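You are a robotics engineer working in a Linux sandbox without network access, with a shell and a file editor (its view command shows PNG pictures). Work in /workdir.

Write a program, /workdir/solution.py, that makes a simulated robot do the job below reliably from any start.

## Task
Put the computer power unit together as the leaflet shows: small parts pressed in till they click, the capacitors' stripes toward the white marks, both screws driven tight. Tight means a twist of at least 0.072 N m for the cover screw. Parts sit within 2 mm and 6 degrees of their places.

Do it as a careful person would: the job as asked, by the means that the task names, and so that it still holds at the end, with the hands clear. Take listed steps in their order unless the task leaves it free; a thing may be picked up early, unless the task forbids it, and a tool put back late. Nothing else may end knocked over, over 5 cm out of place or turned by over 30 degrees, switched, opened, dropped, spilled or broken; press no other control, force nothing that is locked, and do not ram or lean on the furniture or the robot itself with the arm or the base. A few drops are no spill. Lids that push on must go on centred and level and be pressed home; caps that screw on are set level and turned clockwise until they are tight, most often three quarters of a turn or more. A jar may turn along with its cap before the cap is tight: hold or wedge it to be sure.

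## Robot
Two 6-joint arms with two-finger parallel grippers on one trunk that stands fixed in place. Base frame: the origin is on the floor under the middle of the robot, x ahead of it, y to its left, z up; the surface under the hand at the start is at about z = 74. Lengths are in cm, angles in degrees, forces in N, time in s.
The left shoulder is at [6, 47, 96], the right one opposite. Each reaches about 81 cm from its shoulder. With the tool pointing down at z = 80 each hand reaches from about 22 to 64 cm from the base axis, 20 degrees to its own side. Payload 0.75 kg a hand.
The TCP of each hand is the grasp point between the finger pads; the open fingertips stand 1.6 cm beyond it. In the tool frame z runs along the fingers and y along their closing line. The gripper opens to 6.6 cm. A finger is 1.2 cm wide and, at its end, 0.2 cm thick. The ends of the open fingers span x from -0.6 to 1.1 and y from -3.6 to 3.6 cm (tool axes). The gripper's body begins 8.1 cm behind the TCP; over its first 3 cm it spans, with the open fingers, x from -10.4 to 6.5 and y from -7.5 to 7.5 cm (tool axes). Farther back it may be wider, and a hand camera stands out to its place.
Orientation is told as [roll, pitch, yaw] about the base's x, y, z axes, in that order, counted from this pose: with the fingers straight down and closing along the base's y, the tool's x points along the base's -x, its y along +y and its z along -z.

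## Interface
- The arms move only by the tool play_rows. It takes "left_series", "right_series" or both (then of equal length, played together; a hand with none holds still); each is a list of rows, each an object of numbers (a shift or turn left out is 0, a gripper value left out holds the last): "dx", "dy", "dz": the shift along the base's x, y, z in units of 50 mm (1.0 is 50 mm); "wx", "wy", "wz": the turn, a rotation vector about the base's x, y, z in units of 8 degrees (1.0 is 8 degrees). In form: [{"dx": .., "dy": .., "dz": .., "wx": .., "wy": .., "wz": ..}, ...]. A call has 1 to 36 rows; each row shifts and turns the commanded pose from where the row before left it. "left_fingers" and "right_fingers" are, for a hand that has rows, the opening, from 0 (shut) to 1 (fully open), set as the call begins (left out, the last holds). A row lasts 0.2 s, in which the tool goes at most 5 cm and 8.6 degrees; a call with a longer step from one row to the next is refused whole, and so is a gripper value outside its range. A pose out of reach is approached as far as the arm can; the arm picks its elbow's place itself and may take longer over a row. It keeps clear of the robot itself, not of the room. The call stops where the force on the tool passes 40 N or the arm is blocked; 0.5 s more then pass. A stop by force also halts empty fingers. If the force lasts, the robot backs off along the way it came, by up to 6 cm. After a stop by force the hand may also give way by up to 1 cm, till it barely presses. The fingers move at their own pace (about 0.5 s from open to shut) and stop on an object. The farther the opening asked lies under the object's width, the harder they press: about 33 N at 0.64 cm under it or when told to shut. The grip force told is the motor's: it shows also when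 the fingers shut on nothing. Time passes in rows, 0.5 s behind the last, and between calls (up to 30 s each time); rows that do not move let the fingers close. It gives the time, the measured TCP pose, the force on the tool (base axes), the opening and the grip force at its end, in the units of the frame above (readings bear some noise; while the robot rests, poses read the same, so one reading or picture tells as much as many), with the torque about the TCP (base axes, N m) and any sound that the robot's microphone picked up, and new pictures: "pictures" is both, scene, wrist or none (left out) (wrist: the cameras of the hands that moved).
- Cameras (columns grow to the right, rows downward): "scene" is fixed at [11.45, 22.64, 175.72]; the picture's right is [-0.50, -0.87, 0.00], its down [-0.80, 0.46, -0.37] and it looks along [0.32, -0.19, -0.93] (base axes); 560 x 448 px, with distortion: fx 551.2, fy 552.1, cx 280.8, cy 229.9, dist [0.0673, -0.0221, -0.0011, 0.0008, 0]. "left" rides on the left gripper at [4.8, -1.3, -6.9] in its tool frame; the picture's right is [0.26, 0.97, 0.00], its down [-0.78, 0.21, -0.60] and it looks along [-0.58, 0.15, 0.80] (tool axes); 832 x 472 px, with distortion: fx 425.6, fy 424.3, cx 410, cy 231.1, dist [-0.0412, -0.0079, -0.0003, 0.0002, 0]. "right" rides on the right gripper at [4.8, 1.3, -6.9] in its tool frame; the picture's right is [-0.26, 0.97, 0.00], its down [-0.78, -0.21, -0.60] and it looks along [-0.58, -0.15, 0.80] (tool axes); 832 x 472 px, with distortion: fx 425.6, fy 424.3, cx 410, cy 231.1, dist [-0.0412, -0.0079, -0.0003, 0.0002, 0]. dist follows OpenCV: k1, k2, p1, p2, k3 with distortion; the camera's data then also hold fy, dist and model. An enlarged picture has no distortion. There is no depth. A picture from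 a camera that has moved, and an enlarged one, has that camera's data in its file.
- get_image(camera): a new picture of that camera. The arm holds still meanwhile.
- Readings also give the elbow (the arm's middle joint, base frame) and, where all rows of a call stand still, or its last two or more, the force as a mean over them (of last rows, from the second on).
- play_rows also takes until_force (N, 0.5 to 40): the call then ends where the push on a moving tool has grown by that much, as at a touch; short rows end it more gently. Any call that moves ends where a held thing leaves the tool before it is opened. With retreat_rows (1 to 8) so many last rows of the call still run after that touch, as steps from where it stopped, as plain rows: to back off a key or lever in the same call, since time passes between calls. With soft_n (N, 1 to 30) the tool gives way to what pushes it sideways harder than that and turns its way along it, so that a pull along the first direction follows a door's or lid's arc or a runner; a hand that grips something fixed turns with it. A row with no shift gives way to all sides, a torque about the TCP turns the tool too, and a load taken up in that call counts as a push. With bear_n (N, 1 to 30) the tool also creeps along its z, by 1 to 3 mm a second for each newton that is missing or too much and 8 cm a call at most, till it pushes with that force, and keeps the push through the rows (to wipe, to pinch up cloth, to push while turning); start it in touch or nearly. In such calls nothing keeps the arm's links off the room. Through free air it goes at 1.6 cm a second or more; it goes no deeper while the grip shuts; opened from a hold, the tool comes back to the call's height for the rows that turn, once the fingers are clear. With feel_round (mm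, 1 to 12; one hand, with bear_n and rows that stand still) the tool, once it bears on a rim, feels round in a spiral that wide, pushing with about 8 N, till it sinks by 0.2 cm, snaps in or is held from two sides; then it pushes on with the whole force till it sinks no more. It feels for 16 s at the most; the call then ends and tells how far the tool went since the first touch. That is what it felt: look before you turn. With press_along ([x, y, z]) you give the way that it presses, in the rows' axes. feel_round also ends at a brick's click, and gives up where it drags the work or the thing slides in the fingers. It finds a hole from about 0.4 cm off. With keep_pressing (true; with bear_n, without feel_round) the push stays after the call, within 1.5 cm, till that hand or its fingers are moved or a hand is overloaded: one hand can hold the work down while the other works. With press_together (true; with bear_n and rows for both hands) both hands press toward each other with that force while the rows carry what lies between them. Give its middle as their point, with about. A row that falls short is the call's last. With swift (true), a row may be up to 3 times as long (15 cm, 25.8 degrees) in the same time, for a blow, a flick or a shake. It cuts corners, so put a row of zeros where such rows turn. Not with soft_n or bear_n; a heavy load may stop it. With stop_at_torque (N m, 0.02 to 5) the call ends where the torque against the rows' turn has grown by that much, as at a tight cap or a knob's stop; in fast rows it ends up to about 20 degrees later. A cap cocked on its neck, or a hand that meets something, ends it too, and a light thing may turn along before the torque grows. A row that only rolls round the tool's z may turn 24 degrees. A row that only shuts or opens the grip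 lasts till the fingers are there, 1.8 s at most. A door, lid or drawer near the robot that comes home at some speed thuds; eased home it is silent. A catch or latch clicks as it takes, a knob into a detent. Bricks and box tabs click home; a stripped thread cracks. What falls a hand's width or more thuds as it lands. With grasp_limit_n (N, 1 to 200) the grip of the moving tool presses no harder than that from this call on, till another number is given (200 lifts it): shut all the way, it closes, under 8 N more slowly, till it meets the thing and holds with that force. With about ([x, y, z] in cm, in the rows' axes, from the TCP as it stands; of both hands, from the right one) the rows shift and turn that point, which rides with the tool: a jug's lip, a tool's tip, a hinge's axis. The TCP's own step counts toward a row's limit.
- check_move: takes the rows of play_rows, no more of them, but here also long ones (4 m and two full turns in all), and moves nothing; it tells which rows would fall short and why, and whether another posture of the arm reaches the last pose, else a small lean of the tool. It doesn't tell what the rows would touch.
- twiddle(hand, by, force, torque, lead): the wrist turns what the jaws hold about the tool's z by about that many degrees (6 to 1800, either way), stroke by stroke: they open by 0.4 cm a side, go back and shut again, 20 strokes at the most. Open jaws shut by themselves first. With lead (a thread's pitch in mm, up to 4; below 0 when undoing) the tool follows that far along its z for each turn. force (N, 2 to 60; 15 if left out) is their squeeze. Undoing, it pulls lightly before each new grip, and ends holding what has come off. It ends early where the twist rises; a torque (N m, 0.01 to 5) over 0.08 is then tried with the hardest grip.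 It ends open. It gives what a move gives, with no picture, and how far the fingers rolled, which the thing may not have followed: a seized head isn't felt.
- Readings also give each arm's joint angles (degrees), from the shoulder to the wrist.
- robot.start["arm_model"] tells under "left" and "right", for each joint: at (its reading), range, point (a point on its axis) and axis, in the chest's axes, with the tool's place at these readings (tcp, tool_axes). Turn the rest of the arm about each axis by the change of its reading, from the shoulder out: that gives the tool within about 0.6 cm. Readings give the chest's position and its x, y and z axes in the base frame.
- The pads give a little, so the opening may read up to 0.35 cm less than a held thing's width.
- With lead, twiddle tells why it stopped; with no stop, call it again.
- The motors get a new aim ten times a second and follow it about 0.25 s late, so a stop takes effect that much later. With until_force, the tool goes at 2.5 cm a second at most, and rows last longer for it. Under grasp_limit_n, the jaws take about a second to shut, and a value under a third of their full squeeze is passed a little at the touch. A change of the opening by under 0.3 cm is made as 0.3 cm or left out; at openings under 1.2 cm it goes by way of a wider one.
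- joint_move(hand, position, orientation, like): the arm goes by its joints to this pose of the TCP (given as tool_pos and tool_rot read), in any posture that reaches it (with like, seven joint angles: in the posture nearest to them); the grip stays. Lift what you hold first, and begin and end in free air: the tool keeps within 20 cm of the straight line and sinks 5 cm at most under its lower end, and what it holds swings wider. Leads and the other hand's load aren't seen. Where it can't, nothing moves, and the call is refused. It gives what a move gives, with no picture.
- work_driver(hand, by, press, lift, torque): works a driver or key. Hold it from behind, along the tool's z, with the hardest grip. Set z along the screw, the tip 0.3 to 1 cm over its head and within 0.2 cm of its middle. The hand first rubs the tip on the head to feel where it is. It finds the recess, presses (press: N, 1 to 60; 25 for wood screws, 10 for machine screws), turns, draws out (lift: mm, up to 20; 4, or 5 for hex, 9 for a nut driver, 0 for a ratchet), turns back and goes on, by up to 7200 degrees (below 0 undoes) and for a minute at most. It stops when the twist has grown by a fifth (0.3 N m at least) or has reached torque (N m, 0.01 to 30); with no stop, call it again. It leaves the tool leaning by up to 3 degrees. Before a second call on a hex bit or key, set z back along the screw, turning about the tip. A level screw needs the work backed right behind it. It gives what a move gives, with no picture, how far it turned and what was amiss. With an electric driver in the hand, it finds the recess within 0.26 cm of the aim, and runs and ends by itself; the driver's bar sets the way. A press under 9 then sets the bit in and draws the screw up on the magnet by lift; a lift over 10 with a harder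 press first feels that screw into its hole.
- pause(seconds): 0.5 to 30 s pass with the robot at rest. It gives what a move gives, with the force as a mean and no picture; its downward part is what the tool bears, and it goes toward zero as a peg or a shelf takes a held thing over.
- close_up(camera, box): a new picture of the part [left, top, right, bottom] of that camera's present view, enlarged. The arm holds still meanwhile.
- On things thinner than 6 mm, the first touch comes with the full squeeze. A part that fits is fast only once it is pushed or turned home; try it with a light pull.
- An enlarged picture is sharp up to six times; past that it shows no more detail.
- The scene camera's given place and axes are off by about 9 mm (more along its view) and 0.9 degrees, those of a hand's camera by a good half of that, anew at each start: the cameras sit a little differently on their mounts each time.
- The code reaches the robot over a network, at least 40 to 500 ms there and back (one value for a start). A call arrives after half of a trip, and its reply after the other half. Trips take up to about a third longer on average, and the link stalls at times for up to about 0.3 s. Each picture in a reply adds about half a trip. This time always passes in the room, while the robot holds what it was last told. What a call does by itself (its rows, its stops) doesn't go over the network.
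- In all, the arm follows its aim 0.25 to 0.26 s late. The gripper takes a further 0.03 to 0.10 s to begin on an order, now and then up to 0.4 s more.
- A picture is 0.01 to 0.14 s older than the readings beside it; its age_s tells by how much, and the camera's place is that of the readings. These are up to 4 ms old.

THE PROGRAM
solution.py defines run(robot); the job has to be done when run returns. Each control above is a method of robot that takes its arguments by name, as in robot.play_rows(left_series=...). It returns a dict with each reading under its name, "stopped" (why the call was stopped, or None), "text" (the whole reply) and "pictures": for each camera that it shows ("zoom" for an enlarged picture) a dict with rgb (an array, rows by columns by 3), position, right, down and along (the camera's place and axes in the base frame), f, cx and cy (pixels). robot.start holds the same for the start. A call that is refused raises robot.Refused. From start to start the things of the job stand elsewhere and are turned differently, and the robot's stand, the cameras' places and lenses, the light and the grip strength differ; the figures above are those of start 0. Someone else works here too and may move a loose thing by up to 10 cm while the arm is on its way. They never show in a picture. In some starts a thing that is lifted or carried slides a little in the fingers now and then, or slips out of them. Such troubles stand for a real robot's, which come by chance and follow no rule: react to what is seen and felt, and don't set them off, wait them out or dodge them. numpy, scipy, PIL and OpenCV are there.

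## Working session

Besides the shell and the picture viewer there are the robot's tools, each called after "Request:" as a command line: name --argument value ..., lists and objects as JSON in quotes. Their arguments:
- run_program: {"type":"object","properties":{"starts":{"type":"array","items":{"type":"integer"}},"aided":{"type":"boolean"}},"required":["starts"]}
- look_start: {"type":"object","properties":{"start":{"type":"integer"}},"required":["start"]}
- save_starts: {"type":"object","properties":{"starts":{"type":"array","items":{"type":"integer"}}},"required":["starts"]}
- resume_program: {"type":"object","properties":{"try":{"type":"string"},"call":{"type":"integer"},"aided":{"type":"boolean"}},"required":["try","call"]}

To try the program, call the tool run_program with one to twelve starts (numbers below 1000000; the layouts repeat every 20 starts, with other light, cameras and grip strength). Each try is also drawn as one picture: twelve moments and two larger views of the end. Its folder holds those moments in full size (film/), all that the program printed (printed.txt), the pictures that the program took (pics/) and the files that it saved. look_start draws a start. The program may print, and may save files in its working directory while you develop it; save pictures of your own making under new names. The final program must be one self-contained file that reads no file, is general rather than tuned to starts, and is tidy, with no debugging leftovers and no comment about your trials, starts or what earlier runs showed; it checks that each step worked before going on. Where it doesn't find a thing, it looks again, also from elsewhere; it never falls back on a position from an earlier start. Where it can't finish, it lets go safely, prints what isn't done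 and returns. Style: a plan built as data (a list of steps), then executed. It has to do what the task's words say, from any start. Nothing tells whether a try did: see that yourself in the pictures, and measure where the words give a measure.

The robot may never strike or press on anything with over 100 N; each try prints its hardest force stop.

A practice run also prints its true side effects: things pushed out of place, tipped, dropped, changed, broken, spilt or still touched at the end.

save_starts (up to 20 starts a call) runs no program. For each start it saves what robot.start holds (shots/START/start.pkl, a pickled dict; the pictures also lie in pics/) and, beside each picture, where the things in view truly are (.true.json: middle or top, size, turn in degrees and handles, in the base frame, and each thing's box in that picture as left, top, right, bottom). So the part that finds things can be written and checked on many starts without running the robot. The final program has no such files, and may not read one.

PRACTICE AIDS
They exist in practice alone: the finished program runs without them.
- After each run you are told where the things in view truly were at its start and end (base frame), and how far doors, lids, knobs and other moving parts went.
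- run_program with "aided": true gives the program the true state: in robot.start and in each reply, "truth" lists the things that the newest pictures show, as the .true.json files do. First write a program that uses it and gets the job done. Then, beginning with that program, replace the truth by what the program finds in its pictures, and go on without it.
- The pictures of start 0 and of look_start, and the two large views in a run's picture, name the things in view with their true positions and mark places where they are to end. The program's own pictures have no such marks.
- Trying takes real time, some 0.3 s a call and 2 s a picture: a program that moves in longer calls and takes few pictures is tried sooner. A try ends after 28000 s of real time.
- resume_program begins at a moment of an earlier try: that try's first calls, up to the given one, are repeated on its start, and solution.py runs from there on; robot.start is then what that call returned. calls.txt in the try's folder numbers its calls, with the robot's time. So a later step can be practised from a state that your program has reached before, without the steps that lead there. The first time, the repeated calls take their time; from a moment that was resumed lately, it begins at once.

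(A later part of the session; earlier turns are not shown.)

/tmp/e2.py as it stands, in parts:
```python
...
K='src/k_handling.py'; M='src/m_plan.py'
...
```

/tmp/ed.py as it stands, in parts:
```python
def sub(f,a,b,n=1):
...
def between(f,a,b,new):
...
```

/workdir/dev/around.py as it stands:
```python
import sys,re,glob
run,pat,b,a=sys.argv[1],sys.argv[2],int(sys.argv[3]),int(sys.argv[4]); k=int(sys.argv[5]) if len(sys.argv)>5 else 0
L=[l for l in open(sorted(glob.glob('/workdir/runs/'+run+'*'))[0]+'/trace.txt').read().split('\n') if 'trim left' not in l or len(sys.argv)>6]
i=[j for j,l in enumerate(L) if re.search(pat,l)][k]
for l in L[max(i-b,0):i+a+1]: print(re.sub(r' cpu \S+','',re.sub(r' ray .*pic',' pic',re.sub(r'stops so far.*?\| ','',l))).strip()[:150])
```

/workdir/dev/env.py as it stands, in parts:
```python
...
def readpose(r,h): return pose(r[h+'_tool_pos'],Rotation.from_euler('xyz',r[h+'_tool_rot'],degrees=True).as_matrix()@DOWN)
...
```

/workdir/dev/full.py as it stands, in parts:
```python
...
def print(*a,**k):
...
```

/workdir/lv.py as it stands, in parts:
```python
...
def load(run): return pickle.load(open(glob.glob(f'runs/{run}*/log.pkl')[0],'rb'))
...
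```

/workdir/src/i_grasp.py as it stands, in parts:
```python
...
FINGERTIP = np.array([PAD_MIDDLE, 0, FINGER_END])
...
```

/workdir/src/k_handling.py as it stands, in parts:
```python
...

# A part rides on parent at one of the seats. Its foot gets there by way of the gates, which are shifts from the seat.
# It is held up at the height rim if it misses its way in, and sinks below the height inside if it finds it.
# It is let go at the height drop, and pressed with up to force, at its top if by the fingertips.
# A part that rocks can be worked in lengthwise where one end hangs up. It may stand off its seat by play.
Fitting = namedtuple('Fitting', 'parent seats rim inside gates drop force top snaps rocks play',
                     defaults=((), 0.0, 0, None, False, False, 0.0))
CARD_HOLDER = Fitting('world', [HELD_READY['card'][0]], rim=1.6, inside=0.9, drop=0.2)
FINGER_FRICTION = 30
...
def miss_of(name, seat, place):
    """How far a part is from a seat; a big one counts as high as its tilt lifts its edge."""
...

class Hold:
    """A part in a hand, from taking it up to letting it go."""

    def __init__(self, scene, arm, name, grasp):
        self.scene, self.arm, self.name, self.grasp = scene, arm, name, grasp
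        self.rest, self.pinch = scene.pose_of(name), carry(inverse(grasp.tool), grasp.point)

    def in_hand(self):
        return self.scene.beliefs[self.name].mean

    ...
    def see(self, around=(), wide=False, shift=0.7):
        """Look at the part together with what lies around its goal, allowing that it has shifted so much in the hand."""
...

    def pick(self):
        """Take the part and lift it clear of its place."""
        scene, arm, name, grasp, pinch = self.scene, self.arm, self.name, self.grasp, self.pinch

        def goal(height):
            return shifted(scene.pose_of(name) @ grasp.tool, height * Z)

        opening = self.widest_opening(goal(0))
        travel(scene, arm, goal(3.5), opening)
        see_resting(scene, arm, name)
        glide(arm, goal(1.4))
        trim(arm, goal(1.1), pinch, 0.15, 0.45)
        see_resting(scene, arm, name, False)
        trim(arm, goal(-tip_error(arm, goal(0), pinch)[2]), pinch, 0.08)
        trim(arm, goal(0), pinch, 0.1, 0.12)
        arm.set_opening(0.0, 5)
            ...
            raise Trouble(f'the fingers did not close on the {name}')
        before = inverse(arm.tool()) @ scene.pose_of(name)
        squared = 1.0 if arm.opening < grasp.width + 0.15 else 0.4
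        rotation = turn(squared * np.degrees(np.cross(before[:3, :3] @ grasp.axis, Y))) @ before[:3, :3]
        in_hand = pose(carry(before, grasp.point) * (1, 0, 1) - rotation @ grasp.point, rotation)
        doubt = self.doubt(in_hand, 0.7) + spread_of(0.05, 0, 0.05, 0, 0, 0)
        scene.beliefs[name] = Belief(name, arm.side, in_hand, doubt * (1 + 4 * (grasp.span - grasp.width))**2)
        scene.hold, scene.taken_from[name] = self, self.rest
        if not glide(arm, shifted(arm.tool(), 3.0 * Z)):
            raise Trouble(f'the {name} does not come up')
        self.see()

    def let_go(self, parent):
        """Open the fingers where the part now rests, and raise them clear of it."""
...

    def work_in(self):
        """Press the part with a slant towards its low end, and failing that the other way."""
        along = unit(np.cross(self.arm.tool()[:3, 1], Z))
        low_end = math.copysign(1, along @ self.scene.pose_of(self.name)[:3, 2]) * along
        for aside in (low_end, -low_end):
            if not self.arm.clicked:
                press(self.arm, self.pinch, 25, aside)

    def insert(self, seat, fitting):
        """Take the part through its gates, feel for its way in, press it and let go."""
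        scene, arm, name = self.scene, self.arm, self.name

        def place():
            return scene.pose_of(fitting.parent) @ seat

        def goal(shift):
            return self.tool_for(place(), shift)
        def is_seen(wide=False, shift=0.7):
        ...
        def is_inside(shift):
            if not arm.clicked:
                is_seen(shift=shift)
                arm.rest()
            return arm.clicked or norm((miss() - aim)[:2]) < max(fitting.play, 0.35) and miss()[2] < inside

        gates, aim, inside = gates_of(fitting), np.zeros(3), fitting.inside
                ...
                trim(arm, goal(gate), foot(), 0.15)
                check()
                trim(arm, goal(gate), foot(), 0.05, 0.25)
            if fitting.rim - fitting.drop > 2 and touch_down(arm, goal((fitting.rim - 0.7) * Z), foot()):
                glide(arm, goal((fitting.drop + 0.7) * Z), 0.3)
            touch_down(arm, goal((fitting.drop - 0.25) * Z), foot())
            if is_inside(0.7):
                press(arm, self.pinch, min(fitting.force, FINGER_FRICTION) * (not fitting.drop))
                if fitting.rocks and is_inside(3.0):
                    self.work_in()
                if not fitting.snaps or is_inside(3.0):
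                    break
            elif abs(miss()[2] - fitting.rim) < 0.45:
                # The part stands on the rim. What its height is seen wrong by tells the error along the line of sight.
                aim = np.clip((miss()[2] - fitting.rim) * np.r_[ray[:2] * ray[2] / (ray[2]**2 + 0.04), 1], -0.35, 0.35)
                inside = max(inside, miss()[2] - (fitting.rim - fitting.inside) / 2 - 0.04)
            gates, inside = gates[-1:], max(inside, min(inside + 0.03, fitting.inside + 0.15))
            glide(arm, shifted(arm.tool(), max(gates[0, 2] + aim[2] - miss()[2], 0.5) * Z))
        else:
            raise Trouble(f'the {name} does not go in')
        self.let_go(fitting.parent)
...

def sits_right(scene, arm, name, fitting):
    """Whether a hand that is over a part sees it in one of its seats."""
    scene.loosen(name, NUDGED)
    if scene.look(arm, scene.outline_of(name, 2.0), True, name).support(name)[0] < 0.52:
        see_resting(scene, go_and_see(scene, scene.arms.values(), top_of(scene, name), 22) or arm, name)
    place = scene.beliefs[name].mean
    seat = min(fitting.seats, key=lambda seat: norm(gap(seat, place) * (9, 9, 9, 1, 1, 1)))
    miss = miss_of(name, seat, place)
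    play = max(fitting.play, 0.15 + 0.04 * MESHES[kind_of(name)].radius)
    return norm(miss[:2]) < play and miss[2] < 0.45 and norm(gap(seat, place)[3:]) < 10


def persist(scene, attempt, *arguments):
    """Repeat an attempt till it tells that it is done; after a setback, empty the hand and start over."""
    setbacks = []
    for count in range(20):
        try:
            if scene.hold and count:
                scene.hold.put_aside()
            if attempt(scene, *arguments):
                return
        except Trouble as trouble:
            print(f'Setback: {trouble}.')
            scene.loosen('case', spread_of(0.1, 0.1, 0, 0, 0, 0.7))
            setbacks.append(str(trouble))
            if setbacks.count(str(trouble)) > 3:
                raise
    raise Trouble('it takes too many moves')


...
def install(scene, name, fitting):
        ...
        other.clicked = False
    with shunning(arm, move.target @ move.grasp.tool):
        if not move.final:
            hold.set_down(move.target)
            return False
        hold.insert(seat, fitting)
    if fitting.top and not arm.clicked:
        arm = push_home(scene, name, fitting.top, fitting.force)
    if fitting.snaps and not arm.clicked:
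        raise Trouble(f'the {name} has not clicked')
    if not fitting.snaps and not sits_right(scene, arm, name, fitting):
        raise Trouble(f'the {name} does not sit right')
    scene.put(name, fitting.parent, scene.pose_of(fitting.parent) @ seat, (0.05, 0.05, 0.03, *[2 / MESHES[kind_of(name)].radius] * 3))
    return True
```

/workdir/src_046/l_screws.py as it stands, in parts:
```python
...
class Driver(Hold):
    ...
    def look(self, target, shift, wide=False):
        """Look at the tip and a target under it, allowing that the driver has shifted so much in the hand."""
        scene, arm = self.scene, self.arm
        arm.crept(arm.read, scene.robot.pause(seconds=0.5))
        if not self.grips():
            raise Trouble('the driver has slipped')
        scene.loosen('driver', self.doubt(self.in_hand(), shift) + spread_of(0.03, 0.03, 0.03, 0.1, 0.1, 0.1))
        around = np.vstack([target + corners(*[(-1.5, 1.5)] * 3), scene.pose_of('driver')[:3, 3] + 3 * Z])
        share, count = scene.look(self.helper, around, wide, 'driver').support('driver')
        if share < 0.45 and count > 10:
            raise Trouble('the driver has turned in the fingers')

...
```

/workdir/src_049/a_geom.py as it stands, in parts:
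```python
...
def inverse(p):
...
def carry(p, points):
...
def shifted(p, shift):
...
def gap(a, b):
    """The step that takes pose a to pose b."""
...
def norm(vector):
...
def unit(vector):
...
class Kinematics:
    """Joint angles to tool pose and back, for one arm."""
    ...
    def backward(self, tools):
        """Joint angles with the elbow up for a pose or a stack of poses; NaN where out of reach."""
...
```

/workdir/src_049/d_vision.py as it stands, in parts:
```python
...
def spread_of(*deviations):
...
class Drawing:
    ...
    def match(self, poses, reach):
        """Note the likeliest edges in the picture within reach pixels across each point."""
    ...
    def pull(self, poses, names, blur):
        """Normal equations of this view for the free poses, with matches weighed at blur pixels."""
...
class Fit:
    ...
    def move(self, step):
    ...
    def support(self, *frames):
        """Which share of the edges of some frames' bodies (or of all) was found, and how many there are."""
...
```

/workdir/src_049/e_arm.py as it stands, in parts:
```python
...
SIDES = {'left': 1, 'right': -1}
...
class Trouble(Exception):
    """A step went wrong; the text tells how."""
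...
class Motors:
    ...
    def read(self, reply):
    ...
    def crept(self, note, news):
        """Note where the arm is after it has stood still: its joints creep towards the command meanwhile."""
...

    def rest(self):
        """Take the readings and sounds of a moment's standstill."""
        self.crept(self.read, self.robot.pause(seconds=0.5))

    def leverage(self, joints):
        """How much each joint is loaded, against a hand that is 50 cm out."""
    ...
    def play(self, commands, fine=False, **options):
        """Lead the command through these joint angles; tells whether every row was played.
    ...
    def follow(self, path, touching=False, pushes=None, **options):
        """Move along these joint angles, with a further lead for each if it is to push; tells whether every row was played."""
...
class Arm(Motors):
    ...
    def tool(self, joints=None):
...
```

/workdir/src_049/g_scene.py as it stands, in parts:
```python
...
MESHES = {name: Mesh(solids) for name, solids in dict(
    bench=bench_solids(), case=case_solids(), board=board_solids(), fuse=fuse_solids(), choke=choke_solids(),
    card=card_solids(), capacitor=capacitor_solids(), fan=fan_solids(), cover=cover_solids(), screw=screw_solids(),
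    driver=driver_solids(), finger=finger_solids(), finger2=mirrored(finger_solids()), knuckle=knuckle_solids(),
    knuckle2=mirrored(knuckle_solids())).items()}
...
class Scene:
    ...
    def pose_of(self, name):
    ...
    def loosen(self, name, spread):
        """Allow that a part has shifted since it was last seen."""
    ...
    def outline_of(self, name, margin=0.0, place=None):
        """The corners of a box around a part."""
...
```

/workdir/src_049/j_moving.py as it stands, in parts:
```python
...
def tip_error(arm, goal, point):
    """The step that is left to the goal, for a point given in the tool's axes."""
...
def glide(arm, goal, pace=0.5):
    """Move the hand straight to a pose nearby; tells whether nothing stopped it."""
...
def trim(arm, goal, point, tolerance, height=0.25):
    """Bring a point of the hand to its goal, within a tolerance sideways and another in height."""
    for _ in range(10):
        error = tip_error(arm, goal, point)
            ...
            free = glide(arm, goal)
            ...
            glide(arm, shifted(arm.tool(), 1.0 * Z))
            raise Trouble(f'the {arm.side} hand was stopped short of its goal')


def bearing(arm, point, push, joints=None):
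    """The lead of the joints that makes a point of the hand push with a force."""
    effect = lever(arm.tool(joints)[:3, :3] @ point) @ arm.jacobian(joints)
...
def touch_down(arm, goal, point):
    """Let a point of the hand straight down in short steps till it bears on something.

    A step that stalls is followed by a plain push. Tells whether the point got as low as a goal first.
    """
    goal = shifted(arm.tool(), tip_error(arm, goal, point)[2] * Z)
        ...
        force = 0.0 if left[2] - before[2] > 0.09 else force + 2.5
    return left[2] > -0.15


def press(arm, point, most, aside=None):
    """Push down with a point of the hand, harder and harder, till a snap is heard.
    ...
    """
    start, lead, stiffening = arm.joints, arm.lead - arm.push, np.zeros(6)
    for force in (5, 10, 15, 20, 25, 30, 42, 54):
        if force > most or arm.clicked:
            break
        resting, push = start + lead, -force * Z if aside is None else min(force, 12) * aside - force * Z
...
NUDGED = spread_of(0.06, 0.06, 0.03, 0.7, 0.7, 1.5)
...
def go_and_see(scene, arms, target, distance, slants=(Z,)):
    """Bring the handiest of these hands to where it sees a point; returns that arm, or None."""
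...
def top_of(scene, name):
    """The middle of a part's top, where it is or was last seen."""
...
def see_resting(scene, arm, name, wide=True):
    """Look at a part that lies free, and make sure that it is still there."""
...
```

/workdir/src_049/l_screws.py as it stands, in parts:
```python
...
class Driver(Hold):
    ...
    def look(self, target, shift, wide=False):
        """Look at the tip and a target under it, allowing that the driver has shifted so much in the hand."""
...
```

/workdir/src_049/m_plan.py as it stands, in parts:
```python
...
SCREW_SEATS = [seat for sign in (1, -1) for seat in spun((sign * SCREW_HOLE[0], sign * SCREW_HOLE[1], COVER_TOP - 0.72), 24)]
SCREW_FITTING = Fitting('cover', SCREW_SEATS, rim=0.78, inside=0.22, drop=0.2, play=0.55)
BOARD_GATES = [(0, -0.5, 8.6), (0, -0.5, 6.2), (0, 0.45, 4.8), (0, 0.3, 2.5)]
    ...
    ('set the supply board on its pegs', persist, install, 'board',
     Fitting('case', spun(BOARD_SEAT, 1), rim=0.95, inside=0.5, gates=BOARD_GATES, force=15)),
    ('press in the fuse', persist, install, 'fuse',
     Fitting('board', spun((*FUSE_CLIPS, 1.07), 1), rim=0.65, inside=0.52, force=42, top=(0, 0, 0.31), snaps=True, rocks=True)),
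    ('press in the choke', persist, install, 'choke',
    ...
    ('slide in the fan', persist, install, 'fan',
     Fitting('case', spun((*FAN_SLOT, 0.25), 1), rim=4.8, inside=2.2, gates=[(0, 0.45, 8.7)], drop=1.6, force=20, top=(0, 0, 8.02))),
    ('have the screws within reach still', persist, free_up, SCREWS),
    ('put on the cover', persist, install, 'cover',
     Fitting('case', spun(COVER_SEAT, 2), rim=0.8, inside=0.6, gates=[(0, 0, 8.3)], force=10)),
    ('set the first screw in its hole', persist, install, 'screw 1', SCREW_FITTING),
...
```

```bash
cd /workdir && cat > /tmp/f.py <<'EOF'
exec(open('/workdir/dev/env.py').read())
def show(run,a,b,s='left'):
    R=pickle.load(open(glob.glob(f'/workdir/runs/{run}')[0]+'/rec.pkl','rb')); K=Kinematics((6.0,47.0*SIDES[s],96.0),-SIDES[s]); T0=None
    for i in range(a-1,b):
        n,k,r=R['log'][i]
        if s+'_tool_pos' not in r: continue
        T=readpose(r,s); q=K.backward(T)
        if T0 is None: T0,q0=T,q
        print(i+1,n[:5],carry(T,FINGERTIP-.5*Z)-carry(T0,FINGERTIP-.5*Z),'rot',gap(T0,T)[3:],'dq',q-q0,'F',np.array(r[s+'_force']),'snap' in r['text'] or '')
show('049_start69',586,595); show('049_start69',681,690); show('049_start69',707,716); show('049_start69',613,621,'right')
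EOF
python3 /tmp/f.py
```

```text
586 play_ [0. 0. 0.] rot [0. 0. 0.] dq [0. 0. 0. 0. 0. 0.] F [-8.1  8.8  8. ] 
588 pause [ 0.01 -0.01  0.01] rot [ 0.08 -0.05 -0.06] dq [ 0.02  0.06 -0.13 -0.07  0.09 -0.05] F [-7.5  9.1  7.9] 
589 play_ [ 0.01 -0.01  0.01] rot [ 0.08 -0.05 -0.06] dq [ 0.02  0.06 -0.13 -0.07  0.09 -0.05] F [-6.1  6.7  8.2] 
590 play_ [-0.02  0.01 -0.  ] rot [ 0.04  0.22 -0.14] dq [-0.05  0.08 -0.21  0.26  0.26 -0.32] F [ 2.2  0.  12.9] 
591 play_ [-0.03  0.02 -0.01] rot [ 0.27  0.06 -0.22] dq [ 0.02  0.1  -0.21 -0.03  0.31 -0.28] F [ 6.2 -6.2 17. ] 
592 play_ [-0.04  0.03 -0.01] rot [ 0.21 -0.02 -0.42] dq [ 0.01 -0.11  0.22 -0.01 -0.05 -0.44] F [  9.  -11.2  22.2] 
593 play_ [-0.17  0.14 -0.14] rot [ 0.57  0.33 -0.39] dq [ 0.02 -0.04  0.21  0.05  0.41 -0.5 ] F [-3.8  4.  25.3] 
594 play_ [-0.24  0.17 -0.31] rot [ 0.57  0.33 -0.29] dq [ 0.07 -0.11  0.67 -0.05  0.05 -0.23] F [ 11.7 -12.2  28.6] 
595 play_ [-0.22  0.09 -0.23] rot [ 0.46  0.17 -0.59] dq [ 0.08 -0.2   0.77 -0.02 -0.2  -0.5 ] F [-6.   6.6  2.5] 
681 play_ [0. 0. 0.] rot [0. 0. 0.] dq [0. 0. 0. 0. 0. 0.] F [-7.6  8.8  7.5] 
683 pause [0. 0. 0.] rot [0. 0. 0.] dq [0. 0. 0. 0. 0. 0.] F [-7.6  7.6  8.2] 
684 play_ [0.   0.01 0.  ] rot [0. 0. 0.] dq [-0.01 -0.03  0.05 -0.   -0.03 -0.  ] F [-6.2  7.9  8. ] 
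685 play_ [-0.01  0.03  0.  ] rot [ 0.02 -0.13  0.04] dq [ 0.03 -0.16  0.36 -0.19 -0.25  0.17] F [ 2.8 -1.8 12.6] 
686 play_ [-0.01  0.08 -0.04] rot [-0.02  0.13 -0.14] dq [-0.1  -0.15  0.35  0.21 -0.17 -0.27] F [-0.3  0.6 17.1] 
687 play_ [-0.2   0.23 -0.12] rot [ 0.45  0.66 -0.1 ] dq [-0.08 -0.16  0.32  0.36  0.56 -0.39] F [-4.4  8.  20.2] 
688 play_ [-0.18  0.21 -0.2 ] rot [ 0.49  0.39 -0.02] dq [ 0.   -0.12  0.47  0.    0.27 -0.08] F [ 6.8 -6.4 26.7] 
689 play_ [-0.21  0.23 -0.31] rot [ 0.55  0.47 -0.12] dq [-0.01 -0.07  0.56  0.07  0.2  -0.2 ] F [ 6.2 -6.  29.3] 
690 play_ [-0.15  0.12 -0.29] rot [ 0.46  0.17 -0.39] dq [ 0.04 -0.03  0.53 -0.07 -0.11 -0.34] F [ 6.4 -8.1  5.2] 
707 play_ [0. 0. 0.] rot [0. 0. 0.] dq [0. 0. 0. 0. 0. 0.] F [ 4.  -3.8  7. ] 
709 pause [0. 0. 0.] rot [0. 0. 0.] dq [0. 0. 0. 0. 0. 0.] F [ 3.6 -3.9  7. ] 
710 play_ [0.   0.01 0.  ] rot [0. 0. 0.] dq [-0.01 -0.02  0.04 -0.   -0.02 -0.  ] F [ 3.3 -4.   6.4] 
711 play_ [-0.03  0.05 -0.  ] rot [ 0.2   0.1  -0.16] dq [-0.02 -0.02 -0.02  0.06  0.21 -0.26] F [ 2.6 -2.   9.8] 
712 play_ [-0.04  0.06 -0.03] rot [ 0.2   0.1  -0.16] dq [-0.02 -0.03  0.07  0.05  0.14 -0.24] F [ 6.3 -7.7 14.6] 
713 play_ [-0.06  0.06 -0.05] rot [ 0.12  0.16 -0.2 ] dq [-0.03 -0.07  0.19  0.17  0.04 -0.32] F [ 9.4 -8.3 19.8] 
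714 play_ [-0.09  0.11 -0.06] rot [ 0.32  0.26 -0.16] dq [-0.02 -0.06  0.12  0.12  0.31 -0.3 ] F [-3.6  3.  22.5] 
715 play_ [-0.08  0.14 -0.2 ] rot [ 0.38  0.34 -0.16] dq [-0.06  0.11  0.02  0.16  0.33 -0.36] F [ 2.3 -0.5 24.1] True
716 play_ [-0.04  0.09 -0.24] rot [ 0.32  0.26 -0.26] dq [-0.07  0.25 -0.13  0.18  0.23 -0.46] F [ 6.7 -7.   0. ] 
613 play_ [0. 0. 0.] rot [0. 0. 0.] dq [0. 0. 0. 0. 0. 0.] F [2.1 2.6 8.9] 
614 play_ [ 0.01  0.   -0.01] rot [0. 0. 0.] dq [-0.01  0.04 -0.05  0.    0.02 -0.01] F [-0.2 -0.9  8.2] 
615 play_ [ 0.1  -0.21 -0.14] rot [-0.21  0.08  0.03] dq [-0.19  0.03  0.15 -0.01  0.03 -0.23] F [ 8.9  6.7 14.6] 
616 play_ [-0.02 -0.33 -0.15] rot [-0.63  0.34  0.01] dq [-0.15 -0.01  0.11 -0.17  0.58 -0.11] F [-6.6 -7.  16.6] 
617 play_ [ 0.1  -0.25 -0.18] rot [-0.41  0.07  0.03] dq [-0.16  0.13 -0.01 -0.19  0.21 -0.16] F [ 9.3  8.1 23.2] 
618 play_ [ 0.11 -0.21 -0.19] rot [-0.11  0.18 -0.04] dq [-0.23  0.1   0.12  0.13  0.   -0.22] F [15.1 13.7 28.3] 
619 play_ [-0.07 -0.37 -0.21] rot [-0.65  0.63  0.09] dq [-0.21  0.06  0.06  0.08  0.8  -0.29] F [-10.4 -12.5  31.9] 
620 play_ [ 0.2  -0.39  0.11] rot [-0.29 -0.21 -0.15] dq [-0.26 -0.56  0.87 -0.33 -0.26 -0.08] F [0.4 0.3 2.1] 
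621 play_ [ 0.19 -0.61 -0.06] rot [-0.49 -0.13 -0.03] dq [-0.4  -0.81  1.65 -0.31 -0.57 -0.39] F [9.7 7.9 9.6] 
```

```bash
cd /workdir && python3 dev/around.py 049_start73 "stopped short" 12 8 0 1; echo; python3 dev/around.py 049_start78 "stopped on its way" 10 8; echo; python3 dev/around.py 049_start74 "does not come up" 9 10;  echo; python3 dev/around.py 049_start74 "did not close" 7 3 0 1; echo; python3 dev/around.py 049_start69 "did not close" 7 3 0 1
```

```text
[458 t739] look lw reg 0.81/545 pic 131
[459 t739] look lz reg 0.90/124 capacitor 2 0.92/477 (1.31 31.67 0.99|23 -88 21) pic 132
[461 t743] travel left (4.44 33.06 8.46|175 31 -18) q [  18   23  104    6   62 -149]
[463 t743] look lwz reg 0.71/921 capacitor 2 0.80/157 (1.29 31.66 0.95|23 -88 22) pic 134
[463 t743] examined capacitor 2 (2.14 31.62 1.01|22 -88 23)
[466 t766] PLAN capacitor 2 left lean 45>45 w2.2 final False to (5.61 33.21 0.00|0 0 40)
[467 t771] travel left (-1.30 29.80 5.15|-152 -39 -63) q [ 54  22 134 -75  46 -37]
[469 t771] look lwz reg 0.67/586 capacitor 2 0.80/334 (1.38 31.68 0.90|22 -89 22) pic 136
[471 t776] trim left [-0.06  0.03 -0.13 -0.56 -0.88  0.19]
[472 t776] look lz reg 0.67/184 capacitor 2 0.81/200 (1.41 31.69 0.90|22 -91 22) pic 137
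[473 t777] trim left [-0.01 -0.01  0.01  0.09  0.18 -0.14]
[481 t789] PLAY left False: stopped in row 2 (left hand): the force on the tool passed its limit at 49 N (the readings are from after the stop); the c
Setback: the left hand was stopped short of its goal.
[484 t796] travel left (-3.15 30.56 19.14|-151 -55 -49) q [ 52  -2 124 -42  65 -72]
[485 t796] look lw reg 0.83/443 pic 138
[486 t796] look lz reg 0.84/214 capacitor 2 0.92/275 (1.37 31.66 0.90|22 -91 22) pic 139
[488 t803] travel left (-3.63 27.72 8.11|-2 167 22) q [ 46  14 122 -27  49  62]
[490 t803] look lwz reg 0.76/595 capacitor 2 0.86/223 (1.39 31.69 0.94|22 -90 22) pic 141
[490 t803] examined capacitor 2 (2.26 31.65 1.07|22 -89 21)
[493 t827] PLAN capacitor 2 left lean 37>53 w2.2 final False to (11.10 33.71 0.00|0 0 80)
[494 t830] travel left (-0.81 30.11 5.83|-35 139 11) q [ 49  17 133 -68  39 130]

[594 t1193] travel right (-11.10 0.89 12.80|-85 -139 -37) q [ 53  34  81  21  43 104]
[596 t1193] look rwz reg 0.80/1613 capacitor 2 0.84/252 (-12.07 1.71 0.10|0 -0 -168) pic 165
[596 t1193] examined capacitor 2 (-11.06 1.69 0.11|1 -0 -168)
[599 t1197] PLAN capacitor 2 left lean 15>15 w2.1 final True to (5.33 3.23 1.15|0 0 -0)
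[601 t1212] travel left (-10.49 1.87 7.55|18 -164 2) q [51 52 53 11 81 61]
[603 t1212] look lwz reg 0.85/1582 capacitor 2 0.87/271 (-12.08 1.70 0.11|0 -0 -168) pic 167
[605 t1216] look lz reg 0.86/782 capacitor 2 0.87/162 (-12.08 1.70 0.05|-0 -0 -168) pic 168
[613 t1232] look lz reg 0.88/269 capacitor 2 0.86/238 (-12.04 1.63 2.75|-1 -0 -168) pic 169
[613 t1232] picked capacitor 2 opening 2.05
[615 t1243] PLAY left False: left hand out of reach, approached as far as the arm can: row 35 (row 35: joint 2 at its end (1 is at the shoulder); shor
Setback: the left hand was stopped on its way.
[618 t1262] travel left (3.80 11.43 6.24|131 -109 17) q [ 35  46  67  10  56 130]
[620 t1262] look lwz reg 0.84/646 capacitor 2 0.85/344 (2.85 11.01 2.40|1 0 -80) pic 171
[626 t1274] look lwz reg 0.84/950 capacitor 2 0.84/289 (2.57 11.23 0.03|0 0 -81) pic 173
[628 t1280] travel left (2.06 12.30 22.97|111 -124 40) q [ 33  24  77  17  56 110]
[629 t1280] look lw reg 0.82/1019 pic 174
[630 t1280] look lz reg 0.86/631 capacitor 2 0.88/165 (2.60 11.22 0.05|0 0 -80) pic 175
[632 t1284] travel left (2.60 12.01 12.96|110 -124 40) q [ 33  31  84  21  42 103]
[634 t1284] look lwz reg 0.84/1275 capacitor 2 0.84/240 (2.61 11.22 0.08|0 -0 -80) pic 177

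[613 t1148] look lz reg 0.86/640 capacitor 2 0.91/97 (-2.64 16.35 1.16|-99 -42 -94) pic 183
[615 t1153] travel left (-3.34 13.84 10.07|-58 159 6) q [ 58  14 116 -16  51 104]
[617 t1153] look lwz reg 0.81/1097 capacitor 2 0.81/161 (-2.65 16.36 1.08|-99 -44 -95) pic 185
[617 t1153] examined capacitor 2 (-1.59 16.33 1.07|-99 -43 -94)
[620 t1178] PLAN capacitor 2 left lean 45>46 w2.2 final False to (0.01 17.61 0.00|0 0 40)
[622 t1190] travel left (0.83 19.07 5.77|137 65 -57) q [  18   29  115   45   63 -144]
[624 t1190] look lwz reg 0.63/1548 capacitor 2 0.87/218 (-2.73 16.32 1.12|-98 -42 -94) pic 187
[626 t1193] look lz reg 0.65/803 capacitor 2 0.75/231 (-2.73 16.33 1.12|-98 -42 -94) pic 188
[635 t1210] PLAY left False: stopped in row 11 (left hand): the held thing left the tool; the commanded pose is now the measured one
Setback: the capacitor 2 does not come up.
[636 t1211] FORGET capacitor 2
[638 t1216] travel left (-0.89 16.47 12.98|-156 -32 -29) q [ 59  15 111 -28  66 -87]
[640 t1216] look lwz reg 0.77/1096 pic 190
[642 t1220] travel left (0.37 22.21 12.14|-155 -90 -0) q [ 37   5 122  -2  51 -85]
[644 t1220] look lwz reg 0.74/1372 pic 192
[644 t1220] fallen capacitor 2 True (-2.22 22.31 1.01|77 -45 5) up [-0.46 -0.89  0.  ]
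[646 t1233] travel left (-3.08 18.62 20.86|-156 -33 -29) q [ 61   3 111 -26  78 -91]
[647 t1233] look lw reg 0.83/719 pic 193
[648 t1233] look lz reg 0.86/549 capacitor 2 0.85/142 (-3.34 22.34 1.11|78 -45 5) pic 194
[650 t1239] travel left (-1.11 25.00 10.29|-135 -109 27) q [ 25  10 122  15  59 -89]

[96 t192] travel left (11.23 0.04 5.86|148 -87 20) q [ 47  41  77   4  45 161]
[98 t192] look lwz reg 0.78/927 screw 2 0.71/75 (9.86 -1.14 0.23|45 78 99) pic 38
[99 t196] trim left [ 0.05  0.   -0.35  0.23 -0.2  -0.12]
[100 t196] look lz reg 0.82/312 screw 2 0.70/47 (9.85 -1.12 0.23|45 78 99) pic 39
[100 t196] trim left [-0.06  0.01  0.    0.06 -0.43 -0.2 ]
[101 t199] trim left [ 0.06 -0.04 -0.09 -0.43 -0.74 -0.24]
[104 t205] FORGET screw 2
Setback: the fingers did not close on the screw 2.
[106 t209] travel left (9.41 -0.43 19.38|134 -106 42) q [ 51  23  86  -4  42 153]
[107 t209] look lw reg 0.78/671 pic 40
[108 t209] spotted screw 2 (10.27 -1.48 0.23|46 81 99)

[1278 t2165] travel right (-12.45 -3.30 5.54|-7 180 -0) q [56 44 71  3 62 57]
[1280 t2165] look rwz reg 0.85/1053 screw 2 0.59/61 (-14.02 -2.64 0.15|81 3 3) pic 303
[1281 t2168] trim left [-0.1   0.04 -0.33 -0.2   0.12  0.29]
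[1282 t2168] look rz reg 0.83/442 screw 2 0.55/40 (-14.05 -2.63 0.13|81 3 3) pic 304
[1288 t2176] trim left [ 0.05 -0.06  0.17 -0.38 -0.17  0.32]
[1290 t2180] trim left [ 0.02  0.02 -0.02 -0.1  -0.08  0.08]
[1293 t2187] FORGET screw 2
Setback: the fingers did not close on the screw 2.
[1295 t2189] travel right (-13.46 -5.21 18.48|-4 -155 -21) q [46 33 69 30 81 49]
[1296 t2189] look rw reg 0.82/660 pic 305
[1297 t2189] spotted screw 2 (-9.49 0.54 0.23|57 68 83)
```

```bash
cd /workdir && cat > dev/rows.py <<'EOF'
exec(open('/workdir/dev/env.py').read())
def show(run,a,b,s='left',text=False):
    R=pickle.load(open(glob.glob(f'/workdir/runs/{run}*')[0]+'/rec.pkl','rb')); K=Kinematics((6.0,47.0*SIDES[s],96.0),-SIDES[s]); T0=None
    for i in range(a-1-R.get('base',0),b-R.get('base',0)):
        n,k,r=R['log'][i]
        if s+'_tool_pos' not in r: continue
        T=readpose(r,s); q=K.backward(T)
        if T0 is None: T0,q0=T,q
        print(i+1+R.get('base',0),len(k.get(s+'_series',())),carry(T,FINGERTIP-.5*Z)-carry(T0,FINGERTIP-.5*Z),'q',np.round(q,1),'F',np.array(r[s+'_force']),r[s+'_gripper_width'],'snap' in r['text'] or '')
        if text and ('reach' in r['text'] or r['stopped']): print([l for l in r['text'].split('\n') if 'reach' in l or 'stopped' in l])
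show(sys.argv[1],int(sys.argv[2]),int(sys.argv[3]),sys.argv[4] if len(sys.argv)>4 else 'left',True)
EOF
python3 dev/rows.py 049_start73 473 482;  python3 dev/rows.py 049_start78 612 617; python3 dev/rows.py 049_start69 1281 1293 right; cat src/f_terrain.py | sed -n 85,160p; grep -n "LIMITS\|RANGE" src/a_geom.py
```

```text
473 4 [0. 0. 0.] q [ 55.2  28.6 132.9 -82.2  47.4 -27.2] F [ 1.2 -1.1  1.5] 2.9 
474 8 [-0.25  0.18 -1.22] q [ 55.3  30.8 133.2 -84.5  46.9 -23.4] F [2.3 0.3 1.1] 2.9 
475 4 [-0.01 -0.   -1.11] q [ 55.3  30.9 133.2 -85.9  47.1 -22.2] F [ 0.1 -0.4  1.2] 2.9 
476 4 [-0.02 -0.17 -1.23] q [ 55.4  31.  133.1 -86.2  46.8 -22.3] F [-2.7  0.9 13.8] 2.9 
477 4 [-0.07 -0.07 -1.16] q [ 55.5  31.1 132.9 -85.3  47.3 -22.9] F [-1.2  3.9  9.8] 2.9 
478 4 [-0.03 -0.2  -1.16] q [ 55.6  31.2 132.9 -85.7  47.3 -22.9] F [-1.   0.3 17.7] 2.9 
479 4 [-0.04 -0.18 -1.05] q [ 55.7  31.1 133.  -85.7  47.6 -22.7] F [-4.6  5.1 21.6] 2.9 
480 4 [-0.02 -0.21 -0.97] q [ 55.9  31.1 133.  -85.9  48.  -22.4] F [-4.7  2.9 32.8] 2.9 
481 5 [-0.03 -0.25 -0.93] q [ 56.   31.1 133.1 -86.2  48.  -22.1] F [ 0.6 -0.4  2.4] 2.9 
['stopped in row 2 (left hand): the force on the tool passed its limit at 49 N (the readings are from after the stop); the commanded pose is now the measured one']
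482 5 [-0.08 -0.22 -0.13] q [ 56.   29.3 133.4 -84.6  48.1 -24.2] F [ 3.3 -3.9 -8.6] 2.9 
612 11 [0. 0. 0.] q [51.4 53.5 52.2 11.4 80.6 60.5] F [ 1.7 -1.5 -7.1] 2.05 
614 5 [0.74 0.27 3.89] q [51.  50.6 50.  10.3 84.6 48.6] F [-2.   1.4 -4.3] 2.05 
615 36 [15.89  1.3   3.04] q [  47.5   69.9   14.4  -12.1   86.6 -131.3] F [-2.7  2.8  2.4] 2.05 
['left hand out of reach, approached as far as the arm can: row 35 (row 35: joint 2 at its end (1 is at the shoulder); short by 0.4 cm and 1.0 degrees)']
616 3 [15.92  1.3   3.07] q [  47.5   70.4   13.3  -12.1   87.2 -131.5] F [-3.5  1.7  1.8] 2.05 
617 36 [14.47  7.68  8.25] q [38.4 45.2 51.4  3.4 74.4 45.4] F [ 17.2 -14.2  -0.4] 2.05 
1281 9 [0. 0. 0.] q [56.4 45.8 72.7  2.6 58.7 57.2] F [0.2 0.3 3.3] 3.51 
1283 4 [-0.28  0.04 -0.13] q [56.5 45.8 72.9  3.  58.7 56.8] F [0.  0.1 2.3] 3.51 
1284 4 [-0.23 -0.03 -0.2 ] q [56.5 45.9 72.9  2.8 58.7 57.5] F [-4.1 -6.   1.9] 3.51 
1285 4 [-0.23  0.03 -0.26] q [56.6 46.  72.8  2.8 58.6 56.4] F [-4.4 -6.4  2. ] 3.51 
1286 4 [-0.13  0.14 -0.27] q [56.5 45.9 72.9  2.8 58.  57.3] F [ 0.2 -0.1  1.3] 3.51 
1287 4 [-0.16 -0.07 -0.26] q [56.6 46.  72.8  2.4 58.7 56.8] F [ 5.5  8.9 -4.3] 3.51 
1288 4 [-0.19  0.12 -0.18] q [56.6 45.9 72.9  2.8 58.3 57.3] F [ 6.7  9.  -3.6] 3.51 
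1289 8 [-0.22 -0.06 -1.43] q [56.6 47.2 73.   2.7 57.4 56.8] F [-2.7 -2.2  2.8] 3.51 
1290 4 [-0.16  0.04 -1.42] q [56.6 47.2 73.   2.6 57.1 57.2] F [-2.6 -4.8  2.5] 3.51 
1291 5 [-0.13  0.09 -1.43] q [56.6 47.2 72.9  2.6 57.  57.1] F [-2.5 -4.   1.6] 0.0 
1292 4 [-0.19  0.01 -1.46] q [56.6 47.3 72.9  2.6 57.2 57. ] F [-5.5 -9.5  1.9] 3.51 
1293 13 [-0.2  -0.09  1.82] q [56.6 44.1 72.   2.2 61.7 57.3] F [ 1.9  2.2 -4.5] 3.51 
        out = UPPER_ARM * np.sin(upper)[:, None] + np.sin(lower)[:, None] * along
        up = UPPER_ARM * np.cos(upper)[:, None] + np.cos(lower)[:, None] * along
        points = np.stack([out * np.cos(swing)[:, None], out * np.sin(swing)[:, None], up - 2.0], -1)
        return self.room(carry(arm.ends()[0], points + arm.kinematics.shoulder), 6).min(1)

    def in_sight(self, eyes, target):
        """Whether the target can be seen from each of these places."""
        rays = eyes - target
        steps = np.arange(1.0, 20.0, 0.2)[:, None, None] * rays / np.linalg.norm(rays, axis=1, keepdims=True) + target
        return (steps[..., 2] > self.heights[self.cells(steps)]).all(0)


def strain(joints):
    """How awkward postures are; infinite where the arm cannot hold them or steer well."""
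    with np.errstate(invalid='ignore'):
        slack = np.minimum(joints - JOINT_LOW, JOINT_HIGH - joints).min(-1)
        stretch = joints[..., 2] - UPPER_ARM_BEND
        usable = (slack > 3) & (stretch > 14) & (joints[..., 4] > 12)
        cost = (np.maximum(35 - stretch, 0) / 20)**2 + (np.maximum(30 - joints[..., 4], 0) / 18)**2
        cost += (np.maximum(15 - slack, 0) / 12)**2 + (joints[..., 3] / 150)**2
    return np.where(usable, cost, np.inf)


def eased(count):
    return (1 - np.cos(np.linspace(0, np.pi, count + 1)[1:])) / 2


def straight(arm, start, end, pace=1.0):
    """Joint angles along the straight line between two poses, a row apart."""
    step = gap(start, end)
    count = int(1.6 * max(norm(step[:3]) / pace, norm(step[3:]) / (3 * pace))) + 1
    return arm.joints_for(np.array([nudged(start, step * part) for part in eased(count)]))


def arch(start, end, rise):
    """Joint angles from one posture to another, with the shoulder raised on the way."""
    count = int(1.6 * max(np.abs((end - start) * (2.2, 2.2, 1.5, 1, 1, 0.7)).max() / 9, rise / 3)) + 2
    parts = eased(count)
    path = start + parts[:, None] * (end - start)
    lift = rise * 2 * np.sqrt(parts * (1 - parts))
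    path[:, 1] -= lift
    path[:, 4] = np.clip(path[:, 4] + lift * np.cos(np.radians(path[:, 3])), 5, JOINT_HIGH[4] - 3)
    return path


def way_to(arm, goal, terrain, outline):
    """Joint angles that lead to a pose: straight up, over everything, and straight down.

    Where the arm does not reach high enough for that, the hand leans as it rises.
    """
    def stairs(tool, margin, lean):
        lifts = np.array([0.0, 1.5, 3.0, 5.0, 7.0, 9.0, 12.0, 15.0, 18.0, 22.0])
        across = np.cross(Z, unit(tool[:3, 3] - carry(arm.ends()[0], arm.kinematics.shoulder)))
        tools = np.array([nudged(tool, lift * np.r_[Z, lean * across]) for lift in lifts])
        joints = arm.joints_for(tools)
        fine = (joints[:, 2] > UPPER_ARM_BEND + 12) & (joints > JOINT_LOW).all(1) & (joints < JOINT_HIGH).all(1)
        fine = (fine | (lifts == 0)) & np.isfinite(joints).all(1) & (terrain.clearance(tools, outline, margin) > 0)
        return list(zip(lifts[fine], tools[fine], joints[fine]))[:3]

    start = arm.tool()
    for leans, (near, far) in itertools.product([(0, 0), (-0.7, 0), (0, -0.7)], [(2, 3), (2, 2), (1, 2), (1, 1), (0, 1), (0, 0)]):
        choices = [(up[0] + down[0] + 0.7 * rise, up, down, rise) for up in stairs(start, near, leans[0])
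                   for down in stairs(goal, near, leans[1]) for rise in (0, 4, 8, 13, 19, 27)]
        for _, up, down, rise in sorted(choices, key=lambda choice: choice[0]):
            path = arch(up[2], down[2], rise)
            dense = np.linspace(np.vstack([up[2], path[:-1]]), path, 3, endpoint=False).reshape(-1, 6)
            tools = np.array([arm.tool(joints) for joints in dense])
            away = np.minimum(*[np.linalg.norm(tools[:, :3, 3] - end[1][:3, 3], axis=1) for end in (up, down)]) > 4
            if (terrain.clearance(tools, outline, near).min() > -0.1 and terrain.forearm_clearance(arm, dense).min() > 0
                    and (terrain.clearance(tools, outline, far)[away] > 0).all()):
                return [*(straight(arm, start, up[1]) if up[0] else ()), *path,
                        *(straight(arm, down[1], goal) if down[0] else ())]
    return None
```

```bash
cd /workdir && for d in runs/04[69]_*; do echo -n "${d: -2}: "; grep -o "reg 0\.[0-5][0-9]/[0-9]*" $d/trace.txt | awk -F'[ /]' '{if($3>=40){ if($2<=0.5)a++; else b++}} END{printf "%d/%d  ",a,b}'; done; echo; for n in 1 2 3 4 5; do grep -h "sits_right" runs/04[3-9]_*/trace.txt | awk '{print $4,$5,$6,$7}' > /tmp/sr.txt; done; python3 - <<'EOF'
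import re,numpy as np
G={}
for l in open('/tmp/sr.txt'):
    m=re.match(r'(\w+) \((\S+) (\S+) (\S+)\|',l)
    if not m: continue
    x,y,z=map(float,m.groups()[1:]); k='screw' if z>5 else 'fan' if y<-4 else 'board' if y>0.35 and z>0.95 else 'cover'
    G.setdefault(k,[]).append((abs(x),abs(y),z,m[1]=='True'))
for k,v in G.items():
    v=np.array(v); print(k,len(v),'z',np.percentile(v[:,2],[0,5,50,95,100]).round(2),'x',np.percentile(v[:,0],[0,50,100]).round(2),'y',np.percentile(v[:,1],[0,50,100]).round(2),'false',v[v[:,3]==0][:,:3].tolist())
EOF
```

```text
56: 2/7  57: 7/0  58: 0/3  59: 0/0  60: 1/3  61: 0/0  62: 0/1  63: 0/0  64: 0/1  65: 2/1  66: 2/2  67: 4/2  68: 0/0  69: 0/0  70: 0/1  71: 105/0  72: 144/5  73: 0/1  74: 1/0  75: 0/0  76: 0/0  77: 2/1  78: 0/0  79: 1/1  
board 54 z [1.05 1.06 1.09 1.13 1.14] x [0.   0.04 0.11] y [0.39 0.57 0.71] false [[0.11, 0.39, 1.12]]
fan 46 z [0.04 0.11 0.24 0.51 0.62] x [2.05 2.18 2.33] y [5.86 6.   6.19] false [[2.05, 5.98, 0.62]]
cover 46 z [0.75 0.78 0.84 0.87 0.91] x [0.   0.02 0.13] y [0.02 0.13 0.23] false []
screw 80 z [6.9  6.93 7.01 7.07 7.14] x [4.53 4.8  4.91] y [6.19 6.41 6.56] false [[4.74, 6.19, 6.98], [4.53, 6.2, 7.04]]
```

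```bash
cd /workdir && cat > /tmp/e5.py <<'EOF'
import sys; sys.path.insert(0,'dev')
from ed import *
J='src/j_moving.py'; K='src/k_handling.py'; M='src/m_plan.py'; E='src/e_arm.py'; L='src/l_screws.py'
sub(J,'''    """Bring a point of the hand to its goal, within a tolerance sideways and another in height."""''',
'''    """Bring a point of the hand to its goal, within a tolerance sideways and another in height, or till it bears on something."""''')
sub(J,'''            raise Trouble(f'the {arm.side} hand was stopped short of its goal')
''','''            raise Trouble(f'the {arm.side} hand was stopped short of its goal')
        if arm.force[2] > 15:
            arm.play([arm.joints] * 2)
            break
''')
sub(J,'''    A step that stalls is followed by a plain push. Tells whether the point got as low as a goal first.
''','''    A step that stalls is followed by a plain push. That is taken back in the end, since a snap
    is heard only while the arm is being driven. Tells whether the point got as low as a goal first.
''')
sub(J,'''    return left[2] > -0.15
''','''    arm.follow([arm.joints], True, bearing(arm, point, 3 * Z)[None])
    return left[2] > -0.15
''')
sub(J,'''    start, lead, stiffening = arm.joints, arm.lead - arm.push, np.zeros(6)
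    for force in (5, 10, 15, 20, 25, 30, 42, 54):
        if force > most or arm.clicked:
''','''    start, lead, stiffening = arm.joints, arm.lead - arm.push, np.zeros(6)
    for force in (5, 10, 15, 20, 25, 30, 42, 54):
        if force > most or arm.clicked or norm(tip_error(arm, arm.tool(start), point)[:2]) > 0.55:
''')
sub(E,'''    def rest(self):
        """Take the readings and sounds of a moment's standstill."""
        self.crept(self.read, self.robot.pause(seconds=0.5))

''','')
sub(L,"        arm.rest()\n","        arm.crept(arm.read, scene.robot.pause(seconds=0.5))\n")
between(K,"# A part rides on parent","CARD_HOLDER =",'''# A part rides on parent at one of the seats. Its foot gets there by way of the gates, which are shifts from the seat.
# It is held up at the height rim if it misses its way in, and sinks below the height inside if it finds it.
# It is let go at the height drop, and pressed with up to force: at its top by the fingertips where the grip does not
# do, or else rocked in. One that does not snap sits right within its slack, sideways and upwards.
Fitting = namedtuple('Fitting', 'parent seats rim inside gates drop force top snaps slack',
                     defaults=((), 0.0, 0, None, False, (0.35, 0.45)))
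''')
sub(K,'''    def pick(self):
        """Take the part and lift it clear of its place."""
''','''    def grip(self):
        """Close the fingers on the part where it rests."""
''')
sub(K,'''        if not glide(arm, shifted(arm.tool(), 3.0 * Z)):
            raise Trouble(f'the {name} does not come up')
        self.see()
''','''
    def pick(self):
        """Take the part and lift it clear of its place."""
        self.grip()
        if not glide(self.arm, shifted(self.arm.tool(), 3.0 * Z)):
            raise Trouble(f'the {self.name} does not come up')
        self.see()
''')
between(K,"    def work_in(self):","    def insert(",'''    def is_stuck(self):
        """Try the part with a light pull: whether the supply board comes along with it."""
        scene, arm, name = self.scene, self.arm, self.name

        def height():
            self.see([scene.outline_of(name, 3.0)], shift=0.2)
            return (inverse(scene.pose_of('board')) @ scene.pose_of(name))[2, 3]

        before, start, board = height(), arm.tool(), scene.beliefs['board']
        trim(arm, shifted(start, 0.45 * Z), self.pinch, 0.25, 0.1)
        scene.loosen('board', spread_of(0.05, 0.05, 0.3, 2, 2, 0.3))
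        risen = height() - before
        scene.beliefs['board'] = board
        touch_down(arm, start, self.pinch)
        return risen < 0.18

    def rock_in(self, seat):
        """Press a part that hangs up at one end with a slant, first towards its low end, till it is fast or comes free."""
        scene, arm, name = self.scene, self.arm, self.name
        for force in (25, 30, 30):
            self.see([scene.outline_of(name, 1.5)], shift=3.0)
            along = unit(np.cross(arm.tool()[:3, 1], Z))
            for sign in np.copysign(1, along @ scene.pose_of(name)[:3, 2]) * np.array([1, -1]):
                press(arm, self.pinch, force, sign * along)
            if arm.clicked or not self.is_stuck():
                return
            arm.clicked = is_home(scene, name, seat)
            if arm.clicked:
                return

''')
sub(K,'''                is_seen(shift=shift)
                arm.rest()
            return arm.clicked or norm((miss() - aim)[:2]) < max(fitting.play, 0.35) and miss()[2] < inside
''','''                is_seen(shift=shift)
            return arm.clicked or norm((miss() - aim)[:2]) < fitting.slack[0] and miss()[2] < inside
''')
sub(K,'''                if fitting.rocks and is_inside(3.0):
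                    self.work_in()
                if not fitting.snaps or is_inside(3.0):
                    break
''','''                if fitting.snaps and not fitting.top and not arm.clicked:
                    self.rock_in(seat)
                if arm.clicked or not fitting.snaps or fitting.top and is_inside(3.0):
                    break
''')
sub(K,'''class Hold:
''','''def is_home(scene, name, seat):
    """Whether a small part is seen to be right down in a seat on the supply board."""
    miss = gap(scene.pose_of('board') @ seat, scene.pose_of(name))
    return bool(norm(miss[:2]) < 0.3 and miss[2] < 0.2 and norm(miss[3:]) < 5)


class Hold:
''')
between(K,"def sits_right(","def persist(",'''def is_seated(scene, name, fitting):
    """Whether a part is believed to be in one of its seats."""
    place = inverse(scene.pose_of(fitting.parent)) @ scene.pose_of(name)
    seat = min(fitting.seats, key=lambda seat: norm(gap(seat, place) * (9, 9, 9, 1, 1, 1)))
    miss = miss_of(name, seat, place)
    return norm(miss[:2]) < fitting.slack[0] and miss[2] < fitting.slack[1] and norm(gap(seat, place)[3:]) < 10


def sits_right(scene, arm, name, fitting):
    """Whether a hand that is over a part sees it in one of its seats, if need be from a second place."""
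    scene.loosen(name, NUDGED)
    share = scene.look(arm, scene.outline_of(name, 2.0), True, name).support(name)[0]
    if share < 0.52 or not is_seated(scene, name, fitting):
        slants = [Z + 0.7 * way for way in (X, -X, Y, -Y)]
        see_resting(scene, go_and_see(scene, scene.arms.values(), top_of(scene, name), 20, slants) or arm, name)
    return is_seated(scene, name, fitting)


def is_fast(scene, name, move, seat):
    """Whether a part whose click was not heard is home all the same, and holds against a light pull."""
    hold = Hold(scene, move.arm, name, move.grasp)
    hold.grip()
    fast = hold.is_stuck() and is_home(scene, name, seat)
    hold.let_go('board')
    return fast


''')
sub(K,"    if fitting.snaps and not arm.clicked:\n        raise","    if fitting.snaps and not arm.clicked and not is_fast(scene, name, move, seat):\n        raise")
sub(M,"force=42, top=(0, 0, 0.31), snaps=True, rocks=True)","force=30, snaps=True)")
sub(M,"drop=0.2, play=0.55)","drop=0.2, slack=(0.55, 0.35))")
sub(M,"gates=BOARD_GATES, force=15)","gates=BOARD_GATES, force=15, slack=(0.4, 0.45))")
sub(M,"force=20, top=(0, 0, 8.02))","force=20, top=(0, 0, 8.02),\n             slack=(0.38, 0.8))")
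sub(M,"gates=[(0, 0, 8.3)], force=10)","gates=[(0, 0, 8.3)], force=10, slack=(0.45, 0.45))")
EOF
python3 /tmp/e5.py; python3 - <<'EOF'
exec(open('/workdir/dev/env.py').read())
print({k:round(m.radius,1) for k,m in MESHES.items()})
EOF
grep -n "def is_big" -A3 src/*.py
```

```text
{'bench': 41.1, 'case': 11.2, 'board': 8.0, 'fuse': 1.7, 'choke': 2.1, 'card': 2.9, 'capacitor': 2.3, 'fan': 5.6, 'cover': 11.4, 'screw': 0.9, 'driver': 10.3, 'finger': 3.4, 'finger2': 3.4, 'knuckle': 3.5, 'knuckle2': 3.5}
src/h_search.py:29:def is_big(kind):
src/h_search.py-30-    return MESHES[kind].radius > 4
src/h_search.py-31-
src/h_search.py-32-
```

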